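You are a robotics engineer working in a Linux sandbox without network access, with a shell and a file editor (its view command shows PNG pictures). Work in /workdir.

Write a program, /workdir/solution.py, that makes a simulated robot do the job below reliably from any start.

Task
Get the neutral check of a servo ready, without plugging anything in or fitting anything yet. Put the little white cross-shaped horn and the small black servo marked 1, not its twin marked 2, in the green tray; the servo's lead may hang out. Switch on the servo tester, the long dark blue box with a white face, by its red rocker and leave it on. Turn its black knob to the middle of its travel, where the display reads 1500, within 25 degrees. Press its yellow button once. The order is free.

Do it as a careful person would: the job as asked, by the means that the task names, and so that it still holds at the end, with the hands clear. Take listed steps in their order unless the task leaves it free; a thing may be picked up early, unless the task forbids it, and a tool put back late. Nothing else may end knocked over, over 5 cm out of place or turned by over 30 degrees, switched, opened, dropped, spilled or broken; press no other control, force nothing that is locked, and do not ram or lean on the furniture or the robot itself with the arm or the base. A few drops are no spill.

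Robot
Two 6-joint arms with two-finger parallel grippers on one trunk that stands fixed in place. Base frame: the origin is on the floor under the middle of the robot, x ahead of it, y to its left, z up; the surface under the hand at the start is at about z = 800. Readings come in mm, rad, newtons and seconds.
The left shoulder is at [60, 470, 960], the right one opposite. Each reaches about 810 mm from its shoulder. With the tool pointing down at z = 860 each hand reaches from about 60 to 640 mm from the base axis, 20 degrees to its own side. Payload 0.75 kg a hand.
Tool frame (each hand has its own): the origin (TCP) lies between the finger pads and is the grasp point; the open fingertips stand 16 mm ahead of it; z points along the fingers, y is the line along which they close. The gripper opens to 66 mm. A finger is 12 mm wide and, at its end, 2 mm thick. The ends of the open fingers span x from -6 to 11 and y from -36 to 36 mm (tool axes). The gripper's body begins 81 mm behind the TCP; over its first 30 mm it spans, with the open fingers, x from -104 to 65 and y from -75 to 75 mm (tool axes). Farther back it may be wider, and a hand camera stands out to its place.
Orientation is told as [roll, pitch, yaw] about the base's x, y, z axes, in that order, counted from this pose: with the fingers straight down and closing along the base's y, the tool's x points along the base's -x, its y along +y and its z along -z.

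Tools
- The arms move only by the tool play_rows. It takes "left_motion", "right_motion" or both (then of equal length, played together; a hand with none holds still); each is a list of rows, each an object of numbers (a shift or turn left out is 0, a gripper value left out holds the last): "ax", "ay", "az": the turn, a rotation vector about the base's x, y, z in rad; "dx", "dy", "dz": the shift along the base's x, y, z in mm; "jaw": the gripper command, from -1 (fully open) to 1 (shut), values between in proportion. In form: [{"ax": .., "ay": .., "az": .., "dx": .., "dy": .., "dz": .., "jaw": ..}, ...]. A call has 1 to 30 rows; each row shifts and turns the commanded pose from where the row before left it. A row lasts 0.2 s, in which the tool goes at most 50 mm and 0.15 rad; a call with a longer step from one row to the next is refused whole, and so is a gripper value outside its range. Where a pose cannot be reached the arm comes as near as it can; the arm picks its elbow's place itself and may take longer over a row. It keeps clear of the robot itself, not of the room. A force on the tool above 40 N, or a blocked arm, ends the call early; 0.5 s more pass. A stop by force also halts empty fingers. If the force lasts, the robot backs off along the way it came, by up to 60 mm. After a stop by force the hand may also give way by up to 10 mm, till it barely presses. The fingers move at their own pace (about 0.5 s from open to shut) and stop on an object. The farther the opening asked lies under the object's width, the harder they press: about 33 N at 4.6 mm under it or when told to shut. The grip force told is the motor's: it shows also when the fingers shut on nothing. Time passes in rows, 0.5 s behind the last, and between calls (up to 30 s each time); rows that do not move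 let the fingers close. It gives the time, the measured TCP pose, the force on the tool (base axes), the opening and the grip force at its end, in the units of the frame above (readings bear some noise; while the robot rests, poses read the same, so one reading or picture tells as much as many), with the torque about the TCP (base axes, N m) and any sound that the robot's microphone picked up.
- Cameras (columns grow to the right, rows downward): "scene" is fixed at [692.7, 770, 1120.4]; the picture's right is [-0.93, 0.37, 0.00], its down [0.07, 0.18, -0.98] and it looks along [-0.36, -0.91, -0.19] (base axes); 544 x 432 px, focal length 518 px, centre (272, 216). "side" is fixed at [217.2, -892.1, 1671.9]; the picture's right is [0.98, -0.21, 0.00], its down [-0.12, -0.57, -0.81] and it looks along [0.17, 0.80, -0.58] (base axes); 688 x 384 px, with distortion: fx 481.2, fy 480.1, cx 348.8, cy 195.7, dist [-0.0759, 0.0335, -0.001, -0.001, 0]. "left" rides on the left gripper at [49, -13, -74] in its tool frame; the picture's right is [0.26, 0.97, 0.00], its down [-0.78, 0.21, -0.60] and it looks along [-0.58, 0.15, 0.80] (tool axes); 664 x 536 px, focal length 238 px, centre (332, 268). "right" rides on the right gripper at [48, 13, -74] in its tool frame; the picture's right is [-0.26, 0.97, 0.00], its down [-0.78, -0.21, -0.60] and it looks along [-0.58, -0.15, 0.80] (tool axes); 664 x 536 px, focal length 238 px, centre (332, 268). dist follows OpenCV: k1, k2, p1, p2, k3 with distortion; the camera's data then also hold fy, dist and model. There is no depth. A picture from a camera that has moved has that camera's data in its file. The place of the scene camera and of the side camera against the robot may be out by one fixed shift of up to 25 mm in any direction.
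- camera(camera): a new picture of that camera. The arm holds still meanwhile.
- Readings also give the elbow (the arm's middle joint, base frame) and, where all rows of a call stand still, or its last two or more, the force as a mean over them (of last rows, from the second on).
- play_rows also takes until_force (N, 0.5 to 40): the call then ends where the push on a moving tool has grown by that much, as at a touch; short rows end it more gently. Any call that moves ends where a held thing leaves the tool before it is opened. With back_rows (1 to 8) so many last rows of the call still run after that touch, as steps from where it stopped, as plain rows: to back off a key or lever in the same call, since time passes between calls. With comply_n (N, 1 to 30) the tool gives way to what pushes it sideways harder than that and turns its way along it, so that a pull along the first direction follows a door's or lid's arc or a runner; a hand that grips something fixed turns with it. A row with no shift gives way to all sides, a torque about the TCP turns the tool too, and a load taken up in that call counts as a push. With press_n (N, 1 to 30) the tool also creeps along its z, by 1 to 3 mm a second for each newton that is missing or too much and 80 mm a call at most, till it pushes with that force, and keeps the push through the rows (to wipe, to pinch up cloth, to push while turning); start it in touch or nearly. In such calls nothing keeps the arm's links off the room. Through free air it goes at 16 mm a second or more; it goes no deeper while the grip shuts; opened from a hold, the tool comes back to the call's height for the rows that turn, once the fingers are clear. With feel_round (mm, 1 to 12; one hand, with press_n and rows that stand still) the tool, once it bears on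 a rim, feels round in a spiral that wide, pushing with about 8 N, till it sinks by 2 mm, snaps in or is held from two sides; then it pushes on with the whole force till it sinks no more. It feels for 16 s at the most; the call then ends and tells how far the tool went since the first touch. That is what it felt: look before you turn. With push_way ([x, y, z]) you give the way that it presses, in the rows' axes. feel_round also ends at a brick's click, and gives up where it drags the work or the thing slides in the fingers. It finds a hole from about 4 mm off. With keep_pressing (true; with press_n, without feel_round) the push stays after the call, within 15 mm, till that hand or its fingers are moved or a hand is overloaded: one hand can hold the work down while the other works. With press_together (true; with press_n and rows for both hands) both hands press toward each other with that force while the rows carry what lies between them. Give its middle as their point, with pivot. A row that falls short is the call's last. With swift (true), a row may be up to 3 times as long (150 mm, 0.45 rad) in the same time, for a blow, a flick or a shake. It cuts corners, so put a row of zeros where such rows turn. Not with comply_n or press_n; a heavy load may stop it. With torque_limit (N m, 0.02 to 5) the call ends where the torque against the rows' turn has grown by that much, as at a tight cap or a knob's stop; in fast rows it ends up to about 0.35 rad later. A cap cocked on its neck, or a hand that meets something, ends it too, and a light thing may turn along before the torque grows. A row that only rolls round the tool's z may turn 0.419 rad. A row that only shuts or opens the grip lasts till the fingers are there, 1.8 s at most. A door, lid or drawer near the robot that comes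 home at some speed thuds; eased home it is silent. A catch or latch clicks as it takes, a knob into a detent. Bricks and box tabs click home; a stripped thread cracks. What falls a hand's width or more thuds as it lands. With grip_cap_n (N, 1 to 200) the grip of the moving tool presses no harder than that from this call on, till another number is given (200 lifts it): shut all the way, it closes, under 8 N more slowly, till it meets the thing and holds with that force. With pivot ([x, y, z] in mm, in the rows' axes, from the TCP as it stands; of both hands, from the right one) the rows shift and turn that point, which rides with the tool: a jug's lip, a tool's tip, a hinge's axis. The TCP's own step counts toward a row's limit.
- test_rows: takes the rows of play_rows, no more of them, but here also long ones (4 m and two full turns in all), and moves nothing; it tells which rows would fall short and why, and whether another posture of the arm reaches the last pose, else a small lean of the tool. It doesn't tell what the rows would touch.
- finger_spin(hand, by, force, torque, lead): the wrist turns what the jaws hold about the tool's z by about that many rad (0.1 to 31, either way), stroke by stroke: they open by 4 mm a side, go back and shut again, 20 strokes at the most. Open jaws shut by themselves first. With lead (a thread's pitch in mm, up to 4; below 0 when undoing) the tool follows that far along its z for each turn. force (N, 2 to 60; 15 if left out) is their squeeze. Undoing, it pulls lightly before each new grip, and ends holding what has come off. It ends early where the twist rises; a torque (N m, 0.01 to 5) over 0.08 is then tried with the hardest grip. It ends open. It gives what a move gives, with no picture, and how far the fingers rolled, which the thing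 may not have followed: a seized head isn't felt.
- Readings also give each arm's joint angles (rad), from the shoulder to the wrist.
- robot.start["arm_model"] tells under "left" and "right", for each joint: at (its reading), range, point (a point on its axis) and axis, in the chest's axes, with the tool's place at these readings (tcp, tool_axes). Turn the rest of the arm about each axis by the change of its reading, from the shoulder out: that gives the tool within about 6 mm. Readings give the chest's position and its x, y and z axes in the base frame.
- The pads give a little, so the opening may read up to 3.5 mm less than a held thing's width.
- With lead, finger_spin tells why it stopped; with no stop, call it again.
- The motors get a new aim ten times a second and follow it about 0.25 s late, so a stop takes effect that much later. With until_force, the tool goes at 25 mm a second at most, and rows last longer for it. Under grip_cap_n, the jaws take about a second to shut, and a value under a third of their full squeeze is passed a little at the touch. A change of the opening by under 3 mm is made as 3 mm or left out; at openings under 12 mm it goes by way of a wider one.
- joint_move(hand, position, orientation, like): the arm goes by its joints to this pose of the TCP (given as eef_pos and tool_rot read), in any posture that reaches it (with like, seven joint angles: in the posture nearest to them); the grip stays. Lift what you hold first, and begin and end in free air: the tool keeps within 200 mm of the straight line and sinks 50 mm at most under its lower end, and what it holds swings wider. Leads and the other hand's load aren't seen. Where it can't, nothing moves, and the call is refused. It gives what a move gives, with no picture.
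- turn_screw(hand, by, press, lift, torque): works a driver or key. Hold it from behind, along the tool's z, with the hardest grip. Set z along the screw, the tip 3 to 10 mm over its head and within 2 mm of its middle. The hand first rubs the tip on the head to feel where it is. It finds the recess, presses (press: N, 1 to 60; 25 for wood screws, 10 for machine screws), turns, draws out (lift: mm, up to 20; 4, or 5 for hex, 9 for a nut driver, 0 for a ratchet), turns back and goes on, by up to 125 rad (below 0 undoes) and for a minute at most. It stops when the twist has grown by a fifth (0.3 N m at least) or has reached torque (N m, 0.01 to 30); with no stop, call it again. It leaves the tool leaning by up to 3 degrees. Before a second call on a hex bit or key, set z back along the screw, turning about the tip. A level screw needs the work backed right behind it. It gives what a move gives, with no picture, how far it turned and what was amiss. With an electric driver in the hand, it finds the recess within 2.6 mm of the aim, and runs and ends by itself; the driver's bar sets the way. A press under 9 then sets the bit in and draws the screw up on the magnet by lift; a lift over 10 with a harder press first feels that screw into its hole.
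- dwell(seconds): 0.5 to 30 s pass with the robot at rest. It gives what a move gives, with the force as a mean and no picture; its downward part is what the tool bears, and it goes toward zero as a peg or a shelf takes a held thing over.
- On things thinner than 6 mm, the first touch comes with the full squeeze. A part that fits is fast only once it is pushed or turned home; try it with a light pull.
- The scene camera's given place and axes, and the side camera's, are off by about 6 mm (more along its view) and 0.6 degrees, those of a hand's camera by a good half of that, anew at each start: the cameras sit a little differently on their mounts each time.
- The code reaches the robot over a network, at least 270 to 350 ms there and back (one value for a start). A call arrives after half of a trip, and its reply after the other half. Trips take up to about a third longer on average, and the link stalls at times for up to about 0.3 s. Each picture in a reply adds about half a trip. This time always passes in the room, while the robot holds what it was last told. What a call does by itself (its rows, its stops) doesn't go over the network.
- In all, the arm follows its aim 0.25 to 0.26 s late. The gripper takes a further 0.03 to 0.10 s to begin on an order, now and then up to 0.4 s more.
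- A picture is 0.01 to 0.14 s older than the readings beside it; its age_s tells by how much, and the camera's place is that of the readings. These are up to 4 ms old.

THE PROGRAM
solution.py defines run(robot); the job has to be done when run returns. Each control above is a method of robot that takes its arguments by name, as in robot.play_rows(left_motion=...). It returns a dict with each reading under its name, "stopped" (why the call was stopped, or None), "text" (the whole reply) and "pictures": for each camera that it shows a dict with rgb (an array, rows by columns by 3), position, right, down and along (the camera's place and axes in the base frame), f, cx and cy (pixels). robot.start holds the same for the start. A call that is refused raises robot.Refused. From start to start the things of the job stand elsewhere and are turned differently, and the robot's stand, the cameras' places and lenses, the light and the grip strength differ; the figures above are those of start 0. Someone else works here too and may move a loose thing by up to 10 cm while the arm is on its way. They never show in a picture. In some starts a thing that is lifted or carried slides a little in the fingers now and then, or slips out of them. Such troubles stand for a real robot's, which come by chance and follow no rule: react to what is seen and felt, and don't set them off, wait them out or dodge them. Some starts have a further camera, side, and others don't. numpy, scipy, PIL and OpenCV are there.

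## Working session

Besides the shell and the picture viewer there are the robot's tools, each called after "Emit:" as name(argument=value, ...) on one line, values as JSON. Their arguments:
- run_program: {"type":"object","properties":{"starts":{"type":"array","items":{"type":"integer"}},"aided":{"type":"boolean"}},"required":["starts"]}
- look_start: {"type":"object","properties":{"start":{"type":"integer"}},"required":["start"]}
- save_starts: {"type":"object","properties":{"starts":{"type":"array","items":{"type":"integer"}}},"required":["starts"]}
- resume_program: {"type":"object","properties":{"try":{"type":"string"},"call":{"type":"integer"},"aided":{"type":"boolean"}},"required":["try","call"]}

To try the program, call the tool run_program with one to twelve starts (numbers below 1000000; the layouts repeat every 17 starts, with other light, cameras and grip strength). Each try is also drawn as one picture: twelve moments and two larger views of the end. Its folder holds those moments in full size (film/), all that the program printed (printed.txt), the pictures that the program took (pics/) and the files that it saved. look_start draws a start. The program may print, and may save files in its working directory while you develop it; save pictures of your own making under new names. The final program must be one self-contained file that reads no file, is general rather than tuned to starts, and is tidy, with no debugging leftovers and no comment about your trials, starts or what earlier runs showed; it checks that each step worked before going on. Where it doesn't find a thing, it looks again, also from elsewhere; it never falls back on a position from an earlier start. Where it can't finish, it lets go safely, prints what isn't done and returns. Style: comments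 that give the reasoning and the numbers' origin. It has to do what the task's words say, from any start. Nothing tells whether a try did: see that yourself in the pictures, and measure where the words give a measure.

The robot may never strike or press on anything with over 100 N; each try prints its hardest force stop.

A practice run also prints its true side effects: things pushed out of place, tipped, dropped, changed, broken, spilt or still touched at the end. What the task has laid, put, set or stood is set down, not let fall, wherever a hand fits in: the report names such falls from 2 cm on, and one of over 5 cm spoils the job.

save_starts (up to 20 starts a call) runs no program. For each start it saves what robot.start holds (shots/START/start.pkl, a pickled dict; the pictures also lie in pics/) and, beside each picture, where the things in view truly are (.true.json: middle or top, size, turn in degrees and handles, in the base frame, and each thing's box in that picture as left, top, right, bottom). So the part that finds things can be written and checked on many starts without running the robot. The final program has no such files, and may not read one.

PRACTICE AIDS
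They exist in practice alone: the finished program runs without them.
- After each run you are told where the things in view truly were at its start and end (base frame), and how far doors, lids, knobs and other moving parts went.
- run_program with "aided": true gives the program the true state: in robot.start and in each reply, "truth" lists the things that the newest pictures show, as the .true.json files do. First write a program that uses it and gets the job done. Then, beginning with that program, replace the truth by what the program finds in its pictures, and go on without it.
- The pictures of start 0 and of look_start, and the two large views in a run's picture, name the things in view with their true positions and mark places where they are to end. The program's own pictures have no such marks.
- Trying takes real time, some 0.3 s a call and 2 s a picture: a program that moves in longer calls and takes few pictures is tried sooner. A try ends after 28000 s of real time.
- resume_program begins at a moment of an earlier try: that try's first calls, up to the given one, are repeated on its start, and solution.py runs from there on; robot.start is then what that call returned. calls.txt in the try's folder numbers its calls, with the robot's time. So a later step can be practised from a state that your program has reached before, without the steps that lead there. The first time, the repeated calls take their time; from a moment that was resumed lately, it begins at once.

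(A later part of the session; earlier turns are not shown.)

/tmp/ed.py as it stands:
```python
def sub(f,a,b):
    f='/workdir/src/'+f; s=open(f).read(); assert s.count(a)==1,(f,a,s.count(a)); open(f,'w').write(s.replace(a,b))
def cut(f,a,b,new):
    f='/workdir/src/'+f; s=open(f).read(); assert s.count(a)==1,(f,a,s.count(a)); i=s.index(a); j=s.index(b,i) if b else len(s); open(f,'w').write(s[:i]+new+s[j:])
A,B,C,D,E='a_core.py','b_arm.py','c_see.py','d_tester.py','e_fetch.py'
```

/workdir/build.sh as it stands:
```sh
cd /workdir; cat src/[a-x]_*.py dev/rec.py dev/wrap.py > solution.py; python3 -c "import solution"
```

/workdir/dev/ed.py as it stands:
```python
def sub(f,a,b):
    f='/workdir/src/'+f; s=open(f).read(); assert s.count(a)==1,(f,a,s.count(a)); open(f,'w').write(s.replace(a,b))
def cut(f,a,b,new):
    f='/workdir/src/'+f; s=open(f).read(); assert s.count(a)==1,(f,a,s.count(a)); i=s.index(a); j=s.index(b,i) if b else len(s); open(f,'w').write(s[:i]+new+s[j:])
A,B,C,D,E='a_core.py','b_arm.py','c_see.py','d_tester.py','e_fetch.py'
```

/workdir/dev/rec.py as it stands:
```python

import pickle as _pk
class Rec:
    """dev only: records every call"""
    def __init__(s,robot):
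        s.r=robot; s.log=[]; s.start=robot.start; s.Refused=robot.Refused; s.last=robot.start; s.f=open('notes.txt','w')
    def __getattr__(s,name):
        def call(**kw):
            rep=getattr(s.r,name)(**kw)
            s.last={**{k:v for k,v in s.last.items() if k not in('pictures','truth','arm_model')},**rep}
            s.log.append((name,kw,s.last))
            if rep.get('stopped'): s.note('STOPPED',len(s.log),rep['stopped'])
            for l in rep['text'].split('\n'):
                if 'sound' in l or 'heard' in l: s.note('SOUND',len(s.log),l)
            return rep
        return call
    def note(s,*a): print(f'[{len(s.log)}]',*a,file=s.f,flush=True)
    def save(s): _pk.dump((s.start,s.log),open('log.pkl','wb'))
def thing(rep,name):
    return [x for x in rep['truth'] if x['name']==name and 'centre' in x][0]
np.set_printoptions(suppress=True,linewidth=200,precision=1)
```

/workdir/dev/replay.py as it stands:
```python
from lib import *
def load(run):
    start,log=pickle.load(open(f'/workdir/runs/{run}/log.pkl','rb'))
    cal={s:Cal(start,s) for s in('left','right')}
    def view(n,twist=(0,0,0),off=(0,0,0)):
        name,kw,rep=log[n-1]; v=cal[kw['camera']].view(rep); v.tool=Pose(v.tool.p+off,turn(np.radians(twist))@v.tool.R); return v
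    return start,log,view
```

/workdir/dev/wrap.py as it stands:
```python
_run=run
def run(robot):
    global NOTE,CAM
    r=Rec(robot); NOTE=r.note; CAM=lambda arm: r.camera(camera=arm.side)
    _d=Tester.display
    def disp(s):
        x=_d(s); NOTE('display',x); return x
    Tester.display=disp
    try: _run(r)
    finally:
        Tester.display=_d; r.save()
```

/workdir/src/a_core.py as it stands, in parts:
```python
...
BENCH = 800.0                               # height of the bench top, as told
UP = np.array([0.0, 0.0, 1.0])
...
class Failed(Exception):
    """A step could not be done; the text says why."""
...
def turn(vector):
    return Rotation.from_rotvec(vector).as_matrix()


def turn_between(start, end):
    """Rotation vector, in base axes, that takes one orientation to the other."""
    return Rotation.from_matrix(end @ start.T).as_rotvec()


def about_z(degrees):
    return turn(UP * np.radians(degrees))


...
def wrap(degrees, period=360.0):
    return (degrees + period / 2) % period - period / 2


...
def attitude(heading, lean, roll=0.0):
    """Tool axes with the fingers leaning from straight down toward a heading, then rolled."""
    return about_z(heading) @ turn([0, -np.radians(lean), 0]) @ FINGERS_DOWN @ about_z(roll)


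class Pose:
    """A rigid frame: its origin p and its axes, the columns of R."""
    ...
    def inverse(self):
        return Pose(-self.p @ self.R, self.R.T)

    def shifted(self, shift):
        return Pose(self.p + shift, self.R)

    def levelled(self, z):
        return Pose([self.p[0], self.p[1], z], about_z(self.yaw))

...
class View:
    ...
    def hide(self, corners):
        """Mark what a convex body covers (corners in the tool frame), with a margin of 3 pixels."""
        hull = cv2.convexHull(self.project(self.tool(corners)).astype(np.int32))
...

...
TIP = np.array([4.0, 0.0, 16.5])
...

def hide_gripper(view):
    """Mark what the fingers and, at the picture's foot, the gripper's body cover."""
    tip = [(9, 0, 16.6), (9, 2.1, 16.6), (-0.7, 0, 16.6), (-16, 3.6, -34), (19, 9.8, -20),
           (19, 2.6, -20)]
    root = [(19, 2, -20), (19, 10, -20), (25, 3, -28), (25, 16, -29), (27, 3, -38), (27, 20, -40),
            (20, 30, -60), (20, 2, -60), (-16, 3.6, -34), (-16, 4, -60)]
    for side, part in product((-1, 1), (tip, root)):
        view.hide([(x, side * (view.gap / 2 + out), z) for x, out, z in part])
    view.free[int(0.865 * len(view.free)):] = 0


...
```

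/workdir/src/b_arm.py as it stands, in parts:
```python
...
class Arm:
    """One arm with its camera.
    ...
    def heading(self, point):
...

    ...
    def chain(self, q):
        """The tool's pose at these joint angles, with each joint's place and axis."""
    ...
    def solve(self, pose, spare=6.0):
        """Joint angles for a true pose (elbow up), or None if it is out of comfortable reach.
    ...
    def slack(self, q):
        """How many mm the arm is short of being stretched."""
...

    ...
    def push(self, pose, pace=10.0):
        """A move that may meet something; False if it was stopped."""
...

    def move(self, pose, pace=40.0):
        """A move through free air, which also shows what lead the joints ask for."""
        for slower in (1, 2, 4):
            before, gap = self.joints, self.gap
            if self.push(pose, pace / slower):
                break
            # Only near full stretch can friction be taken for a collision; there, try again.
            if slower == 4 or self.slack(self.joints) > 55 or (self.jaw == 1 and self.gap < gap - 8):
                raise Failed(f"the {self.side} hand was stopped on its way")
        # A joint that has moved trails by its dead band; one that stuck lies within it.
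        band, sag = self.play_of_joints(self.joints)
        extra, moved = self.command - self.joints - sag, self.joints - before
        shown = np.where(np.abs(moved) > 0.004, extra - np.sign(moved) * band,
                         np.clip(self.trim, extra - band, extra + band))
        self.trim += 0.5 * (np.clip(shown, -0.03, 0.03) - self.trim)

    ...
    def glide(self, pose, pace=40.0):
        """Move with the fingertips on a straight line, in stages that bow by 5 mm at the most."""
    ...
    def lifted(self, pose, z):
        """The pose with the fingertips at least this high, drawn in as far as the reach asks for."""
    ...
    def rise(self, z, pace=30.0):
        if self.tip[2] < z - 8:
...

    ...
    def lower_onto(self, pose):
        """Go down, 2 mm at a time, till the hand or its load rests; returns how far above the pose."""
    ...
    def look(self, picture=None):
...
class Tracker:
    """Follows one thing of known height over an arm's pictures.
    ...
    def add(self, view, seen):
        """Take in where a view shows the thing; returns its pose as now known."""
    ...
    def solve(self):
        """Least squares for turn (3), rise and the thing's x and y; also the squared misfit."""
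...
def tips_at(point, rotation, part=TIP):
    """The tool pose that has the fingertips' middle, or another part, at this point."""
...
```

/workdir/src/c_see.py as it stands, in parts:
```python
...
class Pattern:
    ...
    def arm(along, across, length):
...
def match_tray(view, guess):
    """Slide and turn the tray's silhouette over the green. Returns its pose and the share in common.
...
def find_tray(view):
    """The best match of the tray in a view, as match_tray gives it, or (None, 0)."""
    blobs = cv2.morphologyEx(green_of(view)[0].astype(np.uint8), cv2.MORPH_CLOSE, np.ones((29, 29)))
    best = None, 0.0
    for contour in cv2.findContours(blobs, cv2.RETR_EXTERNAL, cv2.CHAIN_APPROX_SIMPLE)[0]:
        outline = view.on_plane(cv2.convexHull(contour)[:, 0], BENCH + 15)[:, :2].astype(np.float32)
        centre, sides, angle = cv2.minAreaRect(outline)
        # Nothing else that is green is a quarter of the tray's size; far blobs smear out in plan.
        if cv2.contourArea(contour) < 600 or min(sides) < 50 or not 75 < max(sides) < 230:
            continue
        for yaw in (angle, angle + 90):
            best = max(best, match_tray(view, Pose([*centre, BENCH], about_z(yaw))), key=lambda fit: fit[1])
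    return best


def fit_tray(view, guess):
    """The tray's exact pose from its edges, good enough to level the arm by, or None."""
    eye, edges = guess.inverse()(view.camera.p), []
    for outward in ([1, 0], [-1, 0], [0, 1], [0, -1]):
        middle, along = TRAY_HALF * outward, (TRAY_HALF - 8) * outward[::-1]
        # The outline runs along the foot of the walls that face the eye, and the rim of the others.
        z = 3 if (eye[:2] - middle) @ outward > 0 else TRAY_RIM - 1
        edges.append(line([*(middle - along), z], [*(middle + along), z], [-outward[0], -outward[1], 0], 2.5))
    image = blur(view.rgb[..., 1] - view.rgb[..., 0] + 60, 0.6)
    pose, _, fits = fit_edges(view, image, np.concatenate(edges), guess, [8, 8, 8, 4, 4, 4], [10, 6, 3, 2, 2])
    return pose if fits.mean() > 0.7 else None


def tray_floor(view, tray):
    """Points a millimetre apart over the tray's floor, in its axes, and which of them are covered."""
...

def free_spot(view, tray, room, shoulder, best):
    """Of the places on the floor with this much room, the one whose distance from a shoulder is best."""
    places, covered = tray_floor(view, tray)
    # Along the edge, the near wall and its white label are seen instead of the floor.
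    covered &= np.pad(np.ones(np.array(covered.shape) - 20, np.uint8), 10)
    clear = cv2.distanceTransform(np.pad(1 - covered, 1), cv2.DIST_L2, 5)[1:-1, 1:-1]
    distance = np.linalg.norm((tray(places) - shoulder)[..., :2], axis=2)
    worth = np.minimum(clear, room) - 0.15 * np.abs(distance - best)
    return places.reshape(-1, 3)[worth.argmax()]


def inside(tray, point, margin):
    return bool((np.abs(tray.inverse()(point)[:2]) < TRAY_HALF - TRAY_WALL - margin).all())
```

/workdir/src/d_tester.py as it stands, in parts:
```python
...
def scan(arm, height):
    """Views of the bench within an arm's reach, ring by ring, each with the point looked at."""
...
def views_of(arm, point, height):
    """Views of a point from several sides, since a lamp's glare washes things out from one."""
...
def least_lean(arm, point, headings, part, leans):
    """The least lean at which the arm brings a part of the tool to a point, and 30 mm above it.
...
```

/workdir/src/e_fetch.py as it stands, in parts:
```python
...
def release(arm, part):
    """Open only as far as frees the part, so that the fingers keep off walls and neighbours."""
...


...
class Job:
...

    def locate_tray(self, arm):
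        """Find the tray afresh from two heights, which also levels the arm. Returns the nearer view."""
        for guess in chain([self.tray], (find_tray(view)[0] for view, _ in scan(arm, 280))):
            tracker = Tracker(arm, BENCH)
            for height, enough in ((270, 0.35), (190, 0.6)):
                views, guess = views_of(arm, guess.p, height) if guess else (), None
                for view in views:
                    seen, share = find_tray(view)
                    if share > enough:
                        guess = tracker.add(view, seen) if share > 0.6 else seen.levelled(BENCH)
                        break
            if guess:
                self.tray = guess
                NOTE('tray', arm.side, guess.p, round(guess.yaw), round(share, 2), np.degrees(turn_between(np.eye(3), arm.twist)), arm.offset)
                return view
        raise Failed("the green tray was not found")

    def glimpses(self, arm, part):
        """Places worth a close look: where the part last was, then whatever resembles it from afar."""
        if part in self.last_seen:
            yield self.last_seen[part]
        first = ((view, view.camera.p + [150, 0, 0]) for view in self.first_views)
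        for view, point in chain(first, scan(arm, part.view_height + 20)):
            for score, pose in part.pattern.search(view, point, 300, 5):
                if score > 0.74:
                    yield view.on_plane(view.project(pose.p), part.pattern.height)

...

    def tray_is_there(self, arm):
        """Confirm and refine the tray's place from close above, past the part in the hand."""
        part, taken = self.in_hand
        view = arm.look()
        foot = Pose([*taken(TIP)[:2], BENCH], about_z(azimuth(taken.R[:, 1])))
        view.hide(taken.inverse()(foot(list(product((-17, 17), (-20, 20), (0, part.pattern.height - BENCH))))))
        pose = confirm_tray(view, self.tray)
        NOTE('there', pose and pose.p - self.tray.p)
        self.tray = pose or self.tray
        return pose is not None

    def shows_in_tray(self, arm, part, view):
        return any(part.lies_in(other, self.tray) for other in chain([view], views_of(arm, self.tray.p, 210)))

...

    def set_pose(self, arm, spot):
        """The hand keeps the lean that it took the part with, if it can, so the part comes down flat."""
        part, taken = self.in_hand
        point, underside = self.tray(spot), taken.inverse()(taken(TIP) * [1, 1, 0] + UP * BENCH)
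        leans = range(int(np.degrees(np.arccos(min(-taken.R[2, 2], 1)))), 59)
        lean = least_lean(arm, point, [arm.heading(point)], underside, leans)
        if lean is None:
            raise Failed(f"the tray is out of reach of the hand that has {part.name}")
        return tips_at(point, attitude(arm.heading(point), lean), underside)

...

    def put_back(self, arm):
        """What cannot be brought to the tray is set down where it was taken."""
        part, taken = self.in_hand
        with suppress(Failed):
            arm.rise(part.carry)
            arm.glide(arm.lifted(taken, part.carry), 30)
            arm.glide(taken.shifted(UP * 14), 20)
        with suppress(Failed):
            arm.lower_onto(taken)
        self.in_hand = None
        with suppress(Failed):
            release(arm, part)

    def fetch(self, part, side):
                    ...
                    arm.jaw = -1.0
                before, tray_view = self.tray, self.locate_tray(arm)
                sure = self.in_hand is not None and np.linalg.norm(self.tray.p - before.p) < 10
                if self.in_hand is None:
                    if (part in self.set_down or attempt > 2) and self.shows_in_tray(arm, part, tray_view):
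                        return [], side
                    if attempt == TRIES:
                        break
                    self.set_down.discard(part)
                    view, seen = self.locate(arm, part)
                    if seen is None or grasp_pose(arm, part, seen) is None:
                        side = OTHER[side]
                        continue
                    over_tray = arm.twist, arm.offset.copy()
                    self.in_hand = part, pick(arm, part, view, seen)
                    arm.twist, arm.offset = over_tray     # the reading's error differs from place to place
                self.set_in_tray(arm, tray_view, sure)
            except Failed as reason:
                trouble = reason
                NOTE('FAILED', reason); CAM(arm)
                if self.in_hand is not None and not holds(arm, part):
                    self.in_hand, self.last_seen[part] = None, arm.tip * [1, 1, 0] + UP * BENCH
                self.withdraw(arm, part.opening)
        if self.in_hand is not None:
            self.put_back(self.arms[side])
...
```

```bash
cd /workdir/dev && cat > /tmp/e.py <<'E'
from ed import *
# --- seeing
sub(C,'''        for yaw in (angle, angle + 90):
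            best = max(best, match_tray(view, Pose([*centre, BENCH], about_z(yaw))), key=lambda fit: fit[1])
''','''        for yaw, shift in product((angle, angle + 90), (-25, 25)):       # one end may be hidden
            guess = Pose([*centre, BENCH], about_z(yaw)) @ Pose([shift, 0, 0])
            best = max(best, match_tray(view, guess), key=lambda match: match[1])
''')
sub(C,'[8, 8, 8, 4, 4, 4], [10, 6, 3, 2, 2])','[8, 8, 8, 4, 4, 4], [6, 4, 2, 2])')
cut(C,'def free_spot(','def inside(','''def free_spots(view, tray, room, shoulder, best):
    """Places on the floor, the best first: with this much room, and at the best distance from a shoulder."""
    places, covered = tray_floor(view, tray)
    # Along the edge, the near wall and its white label are seen instead of the floor.
    covered &= np.pad(np.ones(np.array(covered.shape) - 20, np.uint8), 10)
    clear = cv2.distanceTransform(np.pad(1 - covered, 1), cv2.DIST_L2, 5)[1:-1, 1:-1]
    places, clear = places[::3, ::3].reshape(-1, 3), clear[::3, ::3].ravel()
    distance = np.linalg.norm((tray(places) - shoulder)[:, :2], axis=1)
    worth = np.minimum(clear, room) - 0.15 * np.abs(distance - best)
    return places[np.argsort(-worth)[:len(places) // 4]]


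''')
# --- arm
sub(B,'''        hide_gripper(view)
        return view
''','''        hide_gripper(view)
        if self.jaw == 1 and self.gap > 5:        # either part, when held, stays within this box
            view.hide(TIP + list(product((-18, 18), (-17, 17), (-16, 10))))
        return view
''')
sub(B,'''            before, gap = self.joints, self.gap
            if self.push(pose, pace / slower):
                break
            # Only near full stretch can friction be taken for a collision; there, try again.
            if slower == 4 or self.slack(self.joints) > 55 or (self.jaw == 1 and self.gap < gap - 8):
                raise''','''            before, gap = self.joints, self.gap
            if self.push(pose, pace / slower):
                break
            if self.jaw == 1 and self.gap < gap - 8:
                raise Failed(f"what the {self.side} hand held has slipped out")
            # Only near full stretch can friction be taken for a collision; there, try again.
            if slower == 4 or self.slack(self.joints) > 55:
                raise''')
# --- job
cut(E,'    def locate_tray(self, arm):','    def glimpses(','''    def locate_tray(self, arm):
        """Find the tray afresh from two heights, which also levels the arm. Returns the nearer view."""
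        for guess in chain([self.tray], (find_tray(view)[0] for view, _ in scan(arm, 280))):
            tracker = Tracker(arm, BENCH)
            # A right match shares about 0.95 with the green, 0.9 with both parts in the tray.
            for height, enough in ((270, 0.6), (190, 0.8)):
                views, guess = views_of(arm, guess.p, height) if guess else (), None
                for view in views:
                    rough, share = find_tray(view)
                    if share > enough:
                        exact = fit_tray(view, rough) if share > 0.8 and self.in_hand is None else None
                        guess = tracker.add(view, exact) if exact else rough.levelled(BENCH)
                        break
            if guess:
                # Its ends look alike; the places chosen in it must not change ends.
                flipped = self.tray is not None and abs(wrap(guess.yaw - self.tray.yaw)) > 90
                self.tray = guess @ Pose([0, 0, 0], about_z(180 * flipped))
                NOTE('tray', arm.side, self.tray.p, round(self.tray.yaw), round(share, 2), np.degrees(turn_between(np.eye(3), arm.twist)), arm.offset, exact is not None)
                return view
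        raise Failed("the green tray was not found")

''')
cut(E,'    def tray_is_there(self, arm):','    def shows_in_tray(','''    def tray_is_there(self, arm):
        """Confirm and refine the tray's place from close above; so little of it shows that a leap is doubted."""
        pose, share = match_tray(arm.look(), self.tray)
        NOTE('there', round(share, 2), pose.p - self.tray.p, round(wrap(pose.yaw - self.tray.yaw)))
        if share < 0.8 or np.linalg.norm(pose.p - self.tray.p) > 22 or abs(wrap(pose.yaw - self.tray.yaw)) > 10:
            return False
        self.tray = pose.levelled(BENCH)
        return True

''')
cut(E,'    def set_pose(self, arm, spot):','    def put_back(','''    def set_pose(self, arm, spots):
        """The pose for the best place in reach. The nearer its lean to that of the grasp, the flatter the part."""
        part, taken = self.in_hand
        underside = taken.inverse()(taken(TIP) * [1, 1, 0] + UP * BENCH)
        grasp_lean = np.degrees(np.arccos(min(-taken.R[2, 2], 1)))
        leans = sorted(range(0, 57, 2), key=lambda lean: abs(lean - grasp_lean))
        for point in self.tray(spots):
            lean = least_lean(arm, point, [arm.heading(point)], underside, leans)
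            if lean is not None:
                return tips_at(point, attitude(arm.heading(point), lean), underside)
        raise Failed(f"the tray is out of reach of the hand that has {part.name}")

    def set_in_tray(self, arm, spots, sure):
        """Carry the held part to a free place in the tray, lower it till it rests, and let go.

        sure: the tray has just been seen where it was before, so a doubtful close look is overruled.
        """
        part = self.in_hand[0]
        arm.rise(part.carry)
        arm.glide(arm.lifted(self.set_pose(arm, spots), part.carry), 30)
        for height in (BENCH + 110, BENCH + 42):
            if height <= part.carry:
                arm.glide(arm.lifted(self.set_pose(arm, spots), height), 20)
                if not self.tray_is_there(arm) and not sure:
                    raise Failed("the tray is no longer where it was seen")
        target = self.set_pose(arm, spots)
        arm.glide(target.shifted(UP * 14), 15)
        above = arm.lower_onto(target)
        NOTE('rest', round(above, 1), self.tray.inverse()(target(TIP)), arm.gap, arm.reading[arm.side + '_force']); CAM(arm)
        # Resting high may come from a part that has slid in the fingers, or from the tray's rim.
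        if above > 7 and not self.tray_is_there(arm) and not sure:
            raise Failed("the tray is no longer where it was seen")
        self.in_hand = None
        self.last_seen[part] = target(TIP)
        self.set_down.add(part)
        release(arm, part)

''')
sub(E,'''                    self.set_down.discard(part)
''','''                    self.set_down.discard(part)
                    spots = free_spots(tray_view, self.tray, part.room, arm.shoulder, part.best_distance)
''')
sub(E,'self.set_in_tray(arm, tray_view, sure)','self.set_in_tray(arm, spots, sure)')
E
python /tmp/e.py && python t23.py | sed -E 's/ \| /|/g' | grep -E "^(77|81|84|85)"; python - <<'E'
from replay import *
start,log,view=load('013_start85')
class Rb:
    Refused=Exception
    def joint_move(**k): raise Exception
Rb.start=start; a=Arm(Rb,'right'); a.twist=turn(np.radians([-3,-6,-2.3]))
for p in ([353,-99,803],[390,-60,803],[300,-140,803]):
    print([ (l, (lambda q: None if q is None else round(q[4],2))(a.solve(tips_at(np.array(p,float),attitude(a.heading(p),l))))) for l in range(20,58,4)])
E
```

```text
77 100:0.98 [-1 0 1]-0|129T:0.93 [-2 -2 2]-0|142:0.96 [-1 0 0]-0|152:0.95 [0 1 -1]-1|183T:0.95 [-6 2 0]-1|185T:0.96 [-5 2 0]-2|199:0.90 [3 -11  3]0|203:0.89 [3 -13  4]-1
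81 90:0.98 [0 0 0]0|117T:0.93 [-2 -2 0]1|130:0.96 [0 0 0]1|140:0.95 [1 0 0]-0|170T:0.97 [-9 3 0]-1|172T:0.95 [-4 6 0]2|179h:0.94 [0 1 -1]-0|183T:0.97 [-6 0 -2]-1|189h:0.95 [-1 1 -1]-0|193T:0.96 [-8 3 -2]-1|200h:0.94 [-1 2 0]-0|204T:0.95 [-8 4 -3]-1|211h:0.95 [-1 3 -1]-1|215T:0.92 [-15 -4 -1]-3|222h:0.92 [0 4 -1]-1 nofit|226T:0.91 [-11 -3  0]-2|233h:0.92 [0 4 -1]-1 nofit|237T:0.95 [-11 -3  0]-2|260:0.96 [1 3 0]-1
84 100:0.98 [0 1 1]-0|126T:0.93 [0 1 4]-0|138:0.95 [0 0 1]-1|148:0.97 [0 0 -1]0|176T:0.96 [-3 0 0]1|178T:0.98 [-3 0 0]1|193:0.93 [4 -9 5]-1|197:0.92 [3 -11  9]-2
85 99:0.95 [1 -2 -1]-0|128T:0.90 [0 -2 0]-0|134h:0.95 [-1 1 0]-0 nofit|137T:0.92 [-4 3 -1]-1|151:0.94 [1 -1 -1]-1|162:0.97 [-1 0 0]0|197:0.97 [-1 0 1]-0|226h:0.92 [-1 0 -1]-0|245h:0.92 [-1 0 -1]-0|249T:0.93 [10 -7 2]1|251T:0.97 [12 5 0]-2|257T:0.99 [2 -3 2]-0|265:0.95 [0 0 0]-0|269:0.95 [0 0 0]0
[(20, np.float64(0.55)), (24, np.float64(0.44)), (28, np.float64(0.34)), (32, np.float64(0.24)), (36, np.float64(0.17)), (40, None), (44, None), (48, None), (52, None), (56, None)]
[(20, np.float64(0.66)), (24, np.float64(0.55)), (28, np.float64(0.44)), (32, np.float64(0.33)), (36, np.float64(0.24)), (40, np.float64(0.16)), (44, None), (48, None), (52, None), (56, None)]
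[(20, np.float64(0.43)), (24, np.float64(0.34)), (28, np.float64(0.24)), (32, np.float64(0.18)), (36, None), (40, None), (44, None), (48, None), (52, None), (56, None)]
```

```bash
cd /workdir && sh build.sh && python -c "import solution"
```

```text
(no output)
```

Emit:
run_program(starts=[81,85,87,88,89,90,91,92])

```text
start 81: the program ran to its end; ended at 396 s after 221 calls; force stops 2, the hardest at 40 N; side effects: none; picture: runs/014_start81/film.png
truly, at the start (base frame, mm): cross servo horn middle [264.0, 217.0, 802.0], turned 163.0 degrees; passed parts tray top [281.0, 91.0, 803.0], turned -48.0 degrees; number one micro servo middle [637.0, -150.0, 806.0], turned -40.0 degrees; passed parts tray middle [281.0, 91.0, 811.0], turned -48.0 degrees; tester power switch middle [684.0, 239.0, 830.0], turned to -0.0 degrees (shut 0.0, open 24.0); pulse knob middle [687.0, 95.0, 833.0], turned to 67.5 degrees (shut 0.0, open 270.0); centre button middle [666.0, 205.0, 830.0], slid to -0.0 (shut 0.0, open 2.0); power bank middle [511.0, -113.0, 807.0], turned -85.0 degrees; brass standoff middle [497.0, 133.0, 802.0], turned -50.0 degrees; motor wire middle [571.0, -111.0, 803.0]; big speed controller middle [585.0, -71.0, 805.0], turned -63.0 degrees; motor wire middle [577.0, -109.0, 804.0]; cable tie middle [516.0, -235.0, 802.0], turned 91.0 degrees; number two micro servo middle [585.0, -152.0, 806.0], turned -39.0 degrees; servo holder middle [535.0, 210.0, 808.0], turned -90.0 degrees; servo lead middle [567.0, -213.0, 803.0]
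truly, at the end (base frame, mm): cross servo horn middle [271.0, 137.0, 806.0], turned 117.0 degrees; passed parts tray top [286.0, 94.0, 803.0], turned -48.0 degrees; number one micro servo middle [299.0, 94.0, 810.0], turned -20.0 degrees; passed parts tray middle [286.0, 94.0, 811.0], turned -48.0 degrees; tester power switch middle [684.0, 239.0, 830.0], turned to 24.0 degrees (shut 0.0, open 24.0); pulse knob middle [687.0, 95.0, 833.0], turned to 134.6 degrees (shut 0.0, open 270.0); centre button middle [666.0, 205.0, 830.0], slid to -0.0 (shut 0.0, open 2.0); battery pack middle [508.0, 408.0, 807.0], turned -104.0 degrees; splitter board middle [515.0, -375.0, 804.0], turned -102.0 degrees; battery pack middle [535.0, 350.0, 829.0], turned -80.0 degrees; parts scale tare button middle [504.0, 570.0, 819.0], slid to -0.0 (shut 0.0, open 2.0); battery pack middle [544.0, 489.0, 807.0], turned -81.0 degrees; cable tie middle [516.0, -235.0, 802.0], turned 91.0 degrees; splitter board middle [590.0, -450.0, 804.0], turned -82.0 degrees; number one servo plug middle [323.0, 101.0, 807.0], turned 92.0 degrees; servo holder middle [535.0, 210.0, 808.0], turned -90.0 degrees
truly, parts that move: tester power switch turns from 0 (shut) to 24 (open) degrees: -0 at the start, -0 to 24 on the way, 24 at the end; pulse knob turns from 0 (shut) to 270 (open) degrees: 67.5 at the start, 67.5 to 134.6 on the way, 134.6 at the end; centre button slides from 0 (shut) to 2 (open) mm: -0 at the start, -0 to 2 on the way, -0 at the end; sweep button slides from 0 (shut) to 2 (open) mm: -0 at the start, -0 to -0 on the way, -0 at the end; store button slides from 0 (shut) to 2 (open) mm: -0 at the start, -0 to -0 on the way, -0 at the end; charge button slides from 0 (shut) to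 2 (open) mm: -0 at the start, -0 to -0 on the way, -0 at the end; big controller power switch slides from 0 (shut) to 3 (open) mm: 0 at the start, 0 to 0 on the way, 0 at the end; parts scale tare button slides from 0 (shut) to 2 (open) mm: -0 at the start, -0 to -0 on the way, -0 at the end
The neutral check is ready.

start 85: the program ran to its end; ended at 365 s after 193 calls; force stops 0; side effects: none; picture: runs/014_start85/film.png
truly, at the start (base frame, mm): cross servo horn middle [388.0, 211.0, 802.0], turned 4.0 degrees; passed parts tray top [345.0, -86.0, 803.0], turned -140.0 degrees; number one micro servo middle [637.0, -150.0, 806.0], turned -40.0 degrees; passed parts tray middle [345.0, -86.0, 811.0], turned -140.0 degrees; tester power switch middle [684.0, 239.0, 830.0], turned to -0.0 degrees (shut 0.0, open 24.0); pulse knob middle [687.0, 95.0, 833.0], turned to 67.5 degrees (shut 0.0, open 270.0); centre button middle [666.0, 205.0, 830.0], slid to -0.0 (shut 0.0, open 2.0); power bank middle [511.0, -113.0, 807.0], turned -85.0 degrees; cable tie middle [516.0, -235.0, 802.0], turned 91.0 degrees; brass standoff middle [497.0, 133.0, 802.0], turned -50.0 degrees; motor wire middle [571.0, -111.0, 803.0]; motor wire middle [577.0, -109.0, 804.0]; big speed controller middle [585.0, -71.0, 805.0], turned -63.0 degrees; number two micro servo middle [585.0, -152.0, 806.0], turned -39.0 degrees; servo lead middle [567.0, -213.0, 803.0]; servo holder middle [535.0, 210.0, 808.0], turned -90.0 degrees
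truly, at the end (base frame, mm): cross servo horn middle [370.0, -46.0, 806.0], turned -58.0 degrees; passed parts tray top [347.0, -86.0, 803.0], turned -140.0 degrees; number one micro servo middle [360.0, -89.0, 810.0], turned -40.0 degrees; passed parts tray middle [347.0, -86.0, 811.0], turned -140.0 degrees; tester power switch middle [684.0, 239.0, 830.0], turned to 23.9 degrees (shut 0.0, open 24.0); pulse knob middle [687.0, 95.0, 833.0], turned to 133.7 degrees (shut 0.0, open 270.0); centre button middle [666.0, 205.0, 830.0], slid to -0.0 (shut 0.0, open 2.0); small nylon gear middle [350.0, 450.0, 804.0], turned -90.0 degrees; battery pack middle [508.0, 408.0, 807.0], turned -104.0 degrees; splitter board middle [515.0, -375.0, 804.0], turned -102.0 degrees; battery pack middle [535.0, 350.0, 829.0], turned -80.0 degrees; servo lead middle [357.0, -132.0, 821.0]; battery pack middle [544.0, 489.0, 807.0], turned -81.0 degrees; cable tie middle [516.0, -235.0, 802.0], turned 91.0 degrees; splitter board middle [590.0, -450.0, 804.0], turned -82.0 degrees; servo holder middle [535.0, 210.0, 808.0], turned -90.0 degrees
truly, parts that move: tester power switch turns from 0 (shut) to 24 (open) degrees: -0 at the start, -0 to 24 on the way, 23.9 at the end; pulse knob turns from 0 (shut) to 270 (open) degrees: 67.5 at the start, 67.5 to 133.7 on the way, 133.7 at the end; centre button slides from 0 (shut) to 2 (open) mm: -0 at the start, -0 to 2 on the way, -0 at the end; sweep button slides from 0 (shut) to 2 (open) mm: -0 at the start, -0 to -0 on the way, -0 at the end; store button slides from 0 (shut) to 2 (open) mm: -0 at the start, -0 to -0 on the way, -0 at the end; charge button slides from 0 (shut) to 2 (open) mm: -0 at the start, -0 to -0 on the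 way, -0 at the end; big controller power switch slides from 0 (shut) to 3 (open) mm: 0 at the start, 0 to 0 on the way, 0 at the end; number two servo shaft turns from -90 (shut) to 90 (open) degrees: 20 at the start, 20 to 20 on the way, 20 at the end
The neutral check is ready.

start 87: the program ran to its end; ended at 354 s after 202 calls; force stops 0; side effects: none; picture: runs/014_start87/film.png
truly, at the start (base frame, mm): cross servo horn middle [357.0, 270.0, 802.0], turned -110.0 degrees; passed parts tray top [391.0, 155.0, 803.0], turned 32.0 degrees; number one micro servo middle [637.0, -100.0, 806.0], turned -40.0 degrees; passed parts tray middle [391.0, 155.0, 811.0], turned 32.0 degrees; tester power switch middle [684.0, 289.0, 830.0], turned to -0.0 degrees (shut 0.0, open 24.0); pulse knob middle [687.0, 145.0, 833.0], turned to 67.5 degrees (shut 0.0, open 270.0); centre button middle [666.0, 255.0, 830.0], slid to -0.0 (shut 0.0, open 2.0); power bank middle [511.0, -63.0, 807.0], turned -84.0 degrees; cable tie middle [516.0, -185.0, 802.0], turned 91.0 degrees; motor wire middle [571.0, -61.0, 803.0]; motor wire middle [577.0, -59.0, 804.0]; big speed controller middle [585.0, -21.0, 805.0], turned -63.0 degrees; number two micro servo middle [585.0, -102.0, 806.0], turned -39.0 degrees; brass standoff middle [497.0, 183.0, 802.0], turned -50.0 degrees; servo lead middle [567.0, -163.0, 803.0]; small nylon gear middle [350.0, 500.0, 804.0], turned -90.0 degrees
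truly, at the end (base frame, mm): cross servo horn middle [343.0, 144.0, 806.0], turned -46.0 degrees; passed parts tray top [389.0, 152.0, 803.0], turned 33.0 degrees; number one micro servo middle [393.0, 143.0, 810.0], turned -32.0 degrees; passed parts tray middle [389.0, 152.0, 811.0], turned 33.0 degrees; tester power switch middle [684.0, 289.0, 830.0], turned to 23.9 degrees (shut 0.0, open 24.0); pulse knob middle [687.0, 145.0, 833.0], turned to 131.8 degrees (shut 0.0, open 270.0); centre button middle [666.0, 255.0, 830.0], slid to -0.0 (shut 0.0, open 2.0); small nylon gear middle [350.0, 500.0, 804.0], turned -90.0 degrees; battery pack middle [508.0, 458.0, 807.0], turned -104.0 degrees; battery pack middle [535.0, 400.0, 829.0], turned -80.0 degrees; splitter board middle [515.0, -325.0, 804.0], turned -102.0 degrees; wire offcut middle [500.0, -511.0, 801.0], turned -80.0 degrees; wire offcut middle [535.0, -531.0, 801.0], turned -30.0 degrees; number one servo plug middle [427.0, 144.0, 817.0], turned 76.0 degrees; servo holder middle [535.0, 260.0, 808.0], turned -90.0 degrees; battery pack middle [544.0, 540.0, 807.0], turned -81.0 degrees
truly, parts that move: tester power switch turns from 0 (shut) to 24 (open) degrees: -0 at the start, -0 to 24 on the way, 23.9 at the end; pulse knob turns from 0 (shut) to 270 (open) degrees: 67.5 at the start, 67.5 to 131.8 on the way, 131.8 at the end; centre button slides from 0 (shut) to 2 (open) mm: -0 at the start, -0 to 2 on the way, -0 at the end; sweep button slides from 0 (shut) to 2 (open) mm: -0 at the start, -0 to -0 on the way, -0 at the end; store button slides from 0 (shut) to 2 (open) mm: -0 at the start, -0 to -0 on the way, -0 at the end; parts scale tare button slides from 0 (shut) to 2 (open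) mm: -0 at the start, -0 to -0 on the way, -0 at the end; number two servo shaft turns from -90 (shut) to 90 (open) degrees: 20 at the start, 20 to 20 on the way, 20 at the end
The neutral check is ready.

start 88: the program ran to its end; ended at 369 s after 204 calls; force stops 0; side effects: none; picture: runs/014_start88/film.png
truly, at the start (base frame, mm): cross servo horn middle [373.0, 250.0, 802.0], turned 90.0 degrees; passed parts tray top [389.0, 119.0, 803.0], turned 117.0 degrees; number one micro servo middle [637.0, -150.0, 806.0], turned -40.0 degrees; passed parts tray middle [389.0, 119.0, 811.0], turned 117.0 degrees; tester power switch middle [684.0, 239.0, 830.0], turned to -0.0 degrees (shut 0.0, open 24.0); pulse knob middle [687.0, 95.0, 833.0], turned to 67.5 degrees (shut 0.0, open 270.0); centre button middle [666.0, 205.0, 830.0], slid to -0.0 (shut 0.0, open 2.0); small nylon gear middle [350.0, 450.0, 804.0], turned -90.0 degrees; battery pack middle [535.0, 350.0, 829.0], turned -80.0 degrees; battery pack middle [508.0, 408.0, 807.0], turned -104.0 degrees; servo holder middle [535.0, 210.0, 808.0], turned -90.0 degrees; brass standoff middle [497.0, 133.0, 802.0], turned -50.0 degrees; power bank middle [511.0, -113.0, 807.0], turned -84.0 degrees; battery pack middle [544.0, 490.0, 807.0], turned -81.0 degrees; cable tie middle [516.0, -235.0, 802.0], turned 91.0 degrees; big speed controller middle [585.0, -71.0, 805.0], turned -63.0 degrees
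truly, at the end (base frame, mm): cross servo horn middle [354.0, 149.0, 806.0], turned 133.0 degrees; passed parts tray top [390.0, 118.0, 803.0], turned 117.0 degrees; number one micro servo middle [396.0, 120.0, 810.0], turned -28.0 degrees; passed parts tray middle [390.0, 118.0, 811.0], turned 117.0 degrees; tester power switch middle [684.0, 239.0, 830.0], turned to 24.0 degrees (shut 0.0, open 24.0); pulse knob middle [687.0, 95.0, 833.0], turned to 134.7 degrees (shut 0.0, open 270.0); centre button middle [666.0, 205.0, 830.0], slid to -0.0 (shut 0.0, open 2.0); small nylon gear middle [350.0, 450.0, 804.0], turned -90.0 degrees; battery pack middle [508.0, 408.0, 807.0], turned -104.0 degrees; splitter board middle [515.0, -375.0, 804.0], turned -102.0 degrees; battery pack middle [535.0, 350.0, 829.0], turned -80.0 degrees; parts scale tare button middle [504.0, 570.0, 819.0], slid to -0.0 (shut 0.0, open 2.0); cable tie middle [516.0, -235.0, 802.0], turned 91.0 degrees; battery pack middle [544.0, 490.0, 807.0], turned -81.0 degrees; splitter board middle [590.0, -450.0, 804.0], turned -82.0 degrees; number one servo plug middle [422.0, 123.0, 807.0], turned 80.0 degrees
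truly, parts that move: tester power switch turns from 0 (shut) to 24 (open) degrees: -0 at the start, -0 to 24 on the way, 24 at the end; pulse knob turns from 0 (shut) to 270 (open) degrees: 67.5 at the start, 67.5 to 134.7 on the way, 134.7 at the end; centre button slides from 0 (shut) to 2 (open) mm: -0 at the start, -0 to 2 on the way, -0 at the end; store button slides from 0 (shut) to 2 (open) mm: -0 at the start, -0 to -0 on the way, -0 at the end; sweep button slides from 0 (shut) to 2 (open) mm: -0 at the start, -0 to -0 on the way, -0 at the end; charge button slides from 0 (shut) to 2 (open) mm: -0 at the start, -0 to -0 on the way, -0 at the end; big controller power switch slides from 0 (shut) to 3 (open) mm: 0 at the start, 0 to 0 on the way, 0 at the end; parts scale tare button slides from 0 (shut) to 2 (open) mm: -0 at the start, -0 to -0 on the way, -0 at the end
The neutral check is ready.

start 89: the program ran to its end; ended at 364 s after 194 calls; force stops 0; side effects: none; picture: runs/014_start89/film.png
truly, at the start (base frame, mm): cross servo horn middle [444.0, 189.0, 802.0], turned 120.0 degrees; passed parts tray top [330.0, 45.0, 803.0], turned 117.0 degrees; number one micro servo middle [637.0, -150.0, 806.0], turned -40.0 degrees; passed parts tray middle [330.0, 45.0, 811.0], turned 117.0 degrees; tester power switch middle [684.0, 239.0, 830.0], turned to -0.0 degrees (shut 0.0, open 24.0); pulse knob middle [687.0, 95.0, 833.0], turned to 67.5 degrees (shut 0.0, open 270.0); centre button middle [666.0, 205.0, 830.0], slid to -0.0 (shut 0.0, open 2.0); battery pack middle [535.0, 350.0, 829.0], turned -80.0 degrees; battery pack middle [508.0, 408.0, 807.0], turned -104.0 degrees; small nylon gear middle [350.0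, 450.0, 804.0], turned -90.0 degrees; servo holder middle [535.0, 210.0, 808.0], turned -90.0 degrees; brass standoff middle [497.0, 133.0, 802.0], turned -50.0 degrees; battery pack middle [544.0, 490.0, 807.0], turned -81.0 degrees; store button middle [634.0, 407.0, 828.0], slid to -0.0 (shut 0.0, open 2.0); power bank middle [511.0, -113.0, 807.0], turned -84.0 degrees; charge button middle [634.0, 439.0, 828.0], slid to -0.0 (shut 0.0, open 2.0)
truly, at the end (base frame, mm): cross servo horn middle [296.0, 76.0, 806.0], turned 95.0 degrees; passed parts tray top [332.0, 46.0, 803.0], turned 117.0 degrees; number one micro servo middle [334.0, 55.0, 810.0], turned -28.0 degrees; passed parts tray middle [332.0, 46.0, 811.0], turned 117.0 degrees; tester power switch middle [684.0, 239.0, 830.0], turned to 24.0 degrees (shut 0.0, open 24.0); pulse knob middle [687.0, 95.0, 833.0], turned to 135.1 degrees (shut 0.0, open 270.0); centre button middle [666.0, 205.0, 830.0], slid to -0.0 (shut 0.0, open 2.0); small nylon gear middle [350.0, 450.0, 804.0], turned -90.0 degrees; battery pack middle [508.0, 408.0, 807.0], turned -104.0 degrees; splitter board middle [515.0, -375.0, 804.0], turned -102.0 degrees; battery pack middle [535.0, 350.0, 829.0], turned -80.0 degrees; parts scale tare button middle [504.0, 570.0, 819.0], slid to -0.0 (shut 0.0, open 2.0); battery pack middle [544.0, 490.0, 807.0], turned -81.0 degrees; wire offcut middle [500.0, -561.0, 801.0], turned -80.0 degrees; cable tie middle [516.0, -235.0, 802.0], turned 91.0 degrees; splitter board middle [590.0, -450.0, 804.0], turned -82.0 degrees
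truly, parts that move: tester power switch turns from 0 (shut) to 24 (open) degrees: -0 at the start, -0 to 24 on the way, 24 at the end; pulse knob turns from 0 (shut) to 270 (open) degrees: 67.5 at the start, 67.5 to 135.1 on the way, 135.1 at the end; centre button slides from 0 (shut) to 2 (open) mm: -0 at the start, -0 to 2 on the way, -0 at the end; store button slides from 0 (shut) to 2 (open) mm: -0 at the start, -0 to -0 on the way, -0 at the end; charge button slides from 0 (shut) to 2 (open) mm: -0 at the start, -0 to -0 on the way, -0 at the end; sweep button slides from 0 (shut) to 2 (open) mm: -0 at the start, -0 to -0 on the way, -0 at the end; big controller power switch slides from 0 (shut) to 3 (open) mm: 0 at the start, 0 to 0 on the way, 0 at the end; parts scale tare button slides from 0 (shut) to 2 (open) mm: -0 at the start, -0 to -0 on the way, -0 at the end
The neutral check is ready.

start 90: the program ran to its end; ended at 399 s after 221 calls; force stops 0; side effects: none; picture: runs/014_start90/film.png
truly, at the start (base frame, mm): cross servo horn middle [343.0, 150.0, 802.0], turned 121.0 degrees; passed parts tray top [351.0, 6.0, 803.0], turned -122.0 degrees; number one micro servo middle [637.0, -150.0, 806.0], turned -40.0 degrees; passed parts tray middle [351.0, 6.0, 811.0], turned -122.0 degrees; tester power switch middle [684.0, 239.0, 830.0], turned to -0.0 degrees (shut 0.0, open 24.0); pulse knob middle [687.0, 95.0, 833.0], turned to 67.5 degrees (shut 0.0, open 270.0); centre button middle [666.0, 205.0, 830.0], slid to -0.0 (shut 0.0, open 2.0); brass standoff middle [497.0, 133.0, 802.0], turned -50.0 degrees; power bank middle [511.0, -113.0, 807.0], turned -84.0 degrees; servo holder middle [535.0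, 210.0, 808.0], turned -90.0 degrees; battery pack middle [535.0, 350.0, 829.0], turned -80.0 degrees; small nylon gear middle [350.0, 450.0, 804.0], turned -90.0 degrees; cable tie middle [516.0, -235.0, 802.0], turned 91.0 degrees; motor wire middle [577.0, -109.0, 804.0]; big speed controller middle [585.0, -71.0, 805.0], turned -63.0 degrees; number two micro servo middle [585.0, -152.0, 806.0], turned -39.0 degrees
truly, at the end (base frame, mm): cross servo horn middle [362.0, 54.0, 806.0], turned 125.0 degrees; passed parts tray top [353.0, 8.0, 803.0], turned -122.0 degrees; number one micro servo middle [340.0, 10.0, 810.0], turned -27.0 degrees; passed parts tray middle [353.0, 8.0, 811.0], turned -122.0 degrees; tester power switch middle [684.0, 239.0, 830.0], turned to 24.0 degrees (shut 0.0, open 24.0); pulse knob middle [687.0, 95.0, 833.0], turned to 134.3 degrees (shut 0.0, open 270.0); centre button middle [666.0, 205.0, 830.0], slid to -0.0 (shut 0.0, open 2.0); small nylon gear middle [350.0, 450.0, 804.0], turned -90.0 degrees; battery pack middle [508.0, 408.0, 807.0], turned -104.0 degrees; splitter board middle [515.0, -375.0, 804.0], turned -102.0 degrees; battery pack middle [535.0, 350.0, 829.0], turned -80.0 degrees; battery pack middle [544.0, 490.0, 807.0], turned -81.0 degrees; cable tie middle [516.0, -235.0, 802.0], turned 91.0 degrees; splitter board middle [590.0, -450.0, 804.0], turned -82.0 degrees; servo holder middle [535.0, 210.0, 808.0], turned -90.0 degrees; store button middle [634.0, 407.0, 828.0], slid to -0.0 (shut 0.0, open 2.0)
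truly, parts that move: tester power switch turns from 0 (shut) to 24 (open) degrees: -0 at the start, -0 to 24 on the way, 24 at the end; pulse knob turns from 0 (shut) to 270 (open) degrees: 67.5 at the start, 67.5 to 134.3 on the way, 134.3 at the end; centre button slides from 0 (shut) to 2 (open) mm: -0 at the start, -0 to 2 on the way, -0 at the end; sweep button slides from 0 (shut) to 2 (open) mm: -0 at the start, -0 to -0 on the way, -0 at the end; store button slides from 0 (shut) to 2 (open) mm: -0 at the start, -0 to -0 on the way, -0 at the end; charge button slides from 0 (shut) to 2 (open) mm: -0 at the start, -0 to -0 on the way, -0 at the end; big controller power switch slides from 0 (shut) to 3 (open) mm: 0 at the start, 0 to 0 on the way, 0 at the end; number two servo shaft turns from -90 (shut) to 90 (open) degrees: 20 at the start, 20 to 20 on the way, 20 at the end
The neutral check is ready.

start 91: the program ran to its end; ended at 503 s after 256 calls; force stops 3, the hardest at 40 N; side effects: none; picture: runs/014_start91/film.png
truly, at the start (base frame, mm): cross servo horn middle [343.0, 199.0, 802.0], turned -109.0 degrees; passed parts tray top [372.0, -94.0, 803.0], turned -86.0 degrees; number one micro servo middle [637.0, -200.0, 806.0], turned -40.0 degrees; passed parts tray middle [372.0, -94.0, 811.0], turned -86.0 degrees; tester power switch middle [684.0, 189.0, 830.0], turned to -0.0 degrees (shut 0.0, open 24.0); pulse knob middle [687.0, 45.0, 833.0], turned to 67.5 degrees (shut 0.0, open 270.0); centre button middle [666.0, 155.0, 830.0], slid to -0.0 (shut 0.0, open 2.0); battery pack middle [535.0, 300.0, 829.0], turned -80.0 degrees; small nylon gear middle [350.0, 400.0, 804.0], turned -90.0 degrees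; servo holder middle [535.0, 160.0, 808.0], turned -90.0 degrees; battery pack middle [508.0, 358.0, 807.0], turned -104.0 degrees; brass standoff middle [497.0, 83.0, 802.0], turned -50.0 degrees; power bank middle [511.0, -163.0, 807.0], turned -84.0 degrees; battery pack middle [544.0, 440.0, 807.0], turned -81.0 degrees; store button middle [634.0, 357.0, 828.0], slid to -0.0 (shut 0.0, open 2.0); cable tie middle [516.0, -285.0, 802.0], turned 91.0 degrees
truly, at the end (base frame, mm): cross servo horn middle [354.0, -52.0, 806.0], turned -46.0 degrees; passed parts tray top [376.0, -93.0, 803.0], turned -87.0 degrees; number one micro servo middle [385.0, -97.0, 812.0], turned -44.0 degrees; passed parts tray middle [376.0, -93.0, 811.0], turned -87.0 degrees; tester power switch middle [684.0, 189.0, 830.0], turned to 24.0 degrees (shut 0.0, open 24.0); pulse knob middle [687.0, 45.0, 833.0], turned to 134.0 degrees (shut 0.0, open 270.0); centre button middle [666.0, 155.0, 830.0], slid to -0.0 (shut 0.0, open 2.0); small nylon gear middle [350.0, 400.0, 804.0], turned -90.0 degrees; battery pack middle [508.0, 358.0, 807.0], turned -104.0 degrees; splitter board middle [515.0, -425.0, 804.0], turned -102.0 degrees; cable tie middle [516.0, -285.0, 802.0], turned 91.0 degrees; battery pack middle [535.0, 300.0, 829.0], turned -80.0 degrees; battery pack middle [544.0, 440.0, 807.0], turned -81.0 degrees; servo lead middle [373.0, -142.0, 819.0]; servo lead middle [567.0, -263.0, 803.0]; splitter board middle [590.0, -500.0, 804.0], turned -82.0 degrees
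truly, parts that move: tester power switch turns from 0 (shut) to 24 (open) degrees: -0 at the start, -0 to 24 on the way, 24 at the end; pulse knob turns from 0 (shut) to 270 (open) degrees: 67.5 at the start, 67.5 to 134 on the way, 134 at the end; centre button slides from 0 (shut) to 2 (open) mm: -0 at the start, -0 to 2 on the way, -0 at the end; store button slides from 0 (shut) to 2 (open) mm: -0 at the start, -0 to -0 on the way, -0 at the end; sweep button slides from 0 (shut) to 2 (open) mm: -0 at the start, -0 to -0 on the way, -0 at the end; big controller power switch slides from 0 (shut) to 3 (open) mm: 0 at the start, 0 to 0 on the way, 0 at the end; number two servo shaft turns from -90 (shut) to 90 (open) degrees: 20 at the start, 20 to 20 on the way, 20 at the end
The neutral check is ready.

start 92: the program ran to its end; ended at 387 s after 208 calls; force stops 0; side effects: none; picture: runs/014_start92/film.png
truly, at the start (base frame, mm): cross servo horn middle [360.0, 106.0, 802.0], turned -131.0 degrees; passed parts tray top [329.0, -41.0, 803.0], turned -95.0 degrees; number one micro servo middle [637.0, -150.0, 806.0], turned -40.0 degrees; passed parts tray middle [329.0, -41.0, 811.0], turned -95.0 degrees; tester power switch middle [684.0, 239.0, 830.0], turned to -0.0 degrees (shut 0.0, open 24.0); pulse knob middle [687.0, 95.0, 833.0], turned to 67.5 degrees (shut 0.0, open 270.0); centre button middle [666.0, 205.0, 830.0], slid to -0.0 (shut 0.0, open 2.0); battery pack middle [535.0, 350.0, 829.0], turned -80.0 degrees; small nylon gear middle [350.0, 450.0, 804.0], turned -90.0 degrees; servo holder middle [535.0, 210.0, 808.0], turned -90.0 degrees; brass standoff middle [497.0, 133.0, 802.0], turned -50.0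 degrees; battery pack middle [508.0, 408.0, 807.0], turned -104.0 degrees; power bank middle [511.0, -113.0, 807.0], turned -85.0 degrees; cable tie middle [516.0, -235.0, 802.0], turned 91.0 degrees; motor wire middle [577.0, -109.0, 804.0]; big speed controller middle [585.0, -71.0, 805.0], turned -63.0 degrees
truly, at the end (base frame, mm): cross servo horn middle [315.0, 3.0, 806.0], turned -62.0 degrees; passed parts tray top [330.0, -42.0, 803.0], turned -95.0 degrees; number one micro servo middle [336.0, -47.0, 812.0], turned -32.0 degrees; passed parts tray middle [330.0, -42.0, 811.0], turned -95.0 degrees; tester power switch middle [684.0, 239.0, 830.0], turned to 23.7 degrees (shut 0.0, open 24.0); pulse knob middle [687.0, 95.0, 833.0], turned to 133.1 degrees (shut 0.0, open 270.0); centre button middle [666.0, 205.0, 830.0], slid to -0.0 (shut 0.0, open 2.0); small nylon gear middle [350.0, 450.0, 804.0], turned -90.0 degrees; battery pack middle [508.0, 408.0, 807.0], turned -104.0 degrees; splitter board middle [515.0, -375.0, 804.0], turned -102.0 degrees; battery pack middle [535.0, 350.0, 829.0], turned -80.0 degrees; battery pack middle [544.0, 489.0, 807.0], turned -81.0 degrees; cable tie middle [516.0, -235.0, 802.0], turned 91.0 degrees; splitter board middle [590.0, -450.0, 804.0], turned -82.0 degrees; servo lead middle [326.0, -95.0, 819.0]; servo holder middle [535.0, 210.0, 808.0], turned -90.0 degrees
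truly, parts that move: tester power switch turns from 0 (shut) to 24 (open) degrees: -0 at the start, -0 to 24 on the way, 23.7 at the end; pulse knob turns from 0 (shut) to 270 (open) degrees: 67.5 at the start, 67.5 to 133.1 on the way, 133.1 at the end; centre button slides from 0 (shut) to 2 (open) mm: -0 at the start, -0 to 2 on the way, -0 at the end; sweep button slides from 0 (shut) to 2 (open) mm: -0 at the start, -0 to -0 on the way, -0 at the end; store button slides from 0 (shut) to 2 (open) mm: -0 at the start, -0 to -0 on the way, -0 at the end; big controller power switch slides from 0 (shut) to 3 (open) mm: 0 at the start, 0 to 0 on the way, 0 at the end; number two servo shaft turns from -90 (shut) to 90 (open) degrees: 20 at the start, 20 to 20 on the way, 20 at the end
The neutral check is ready.
```

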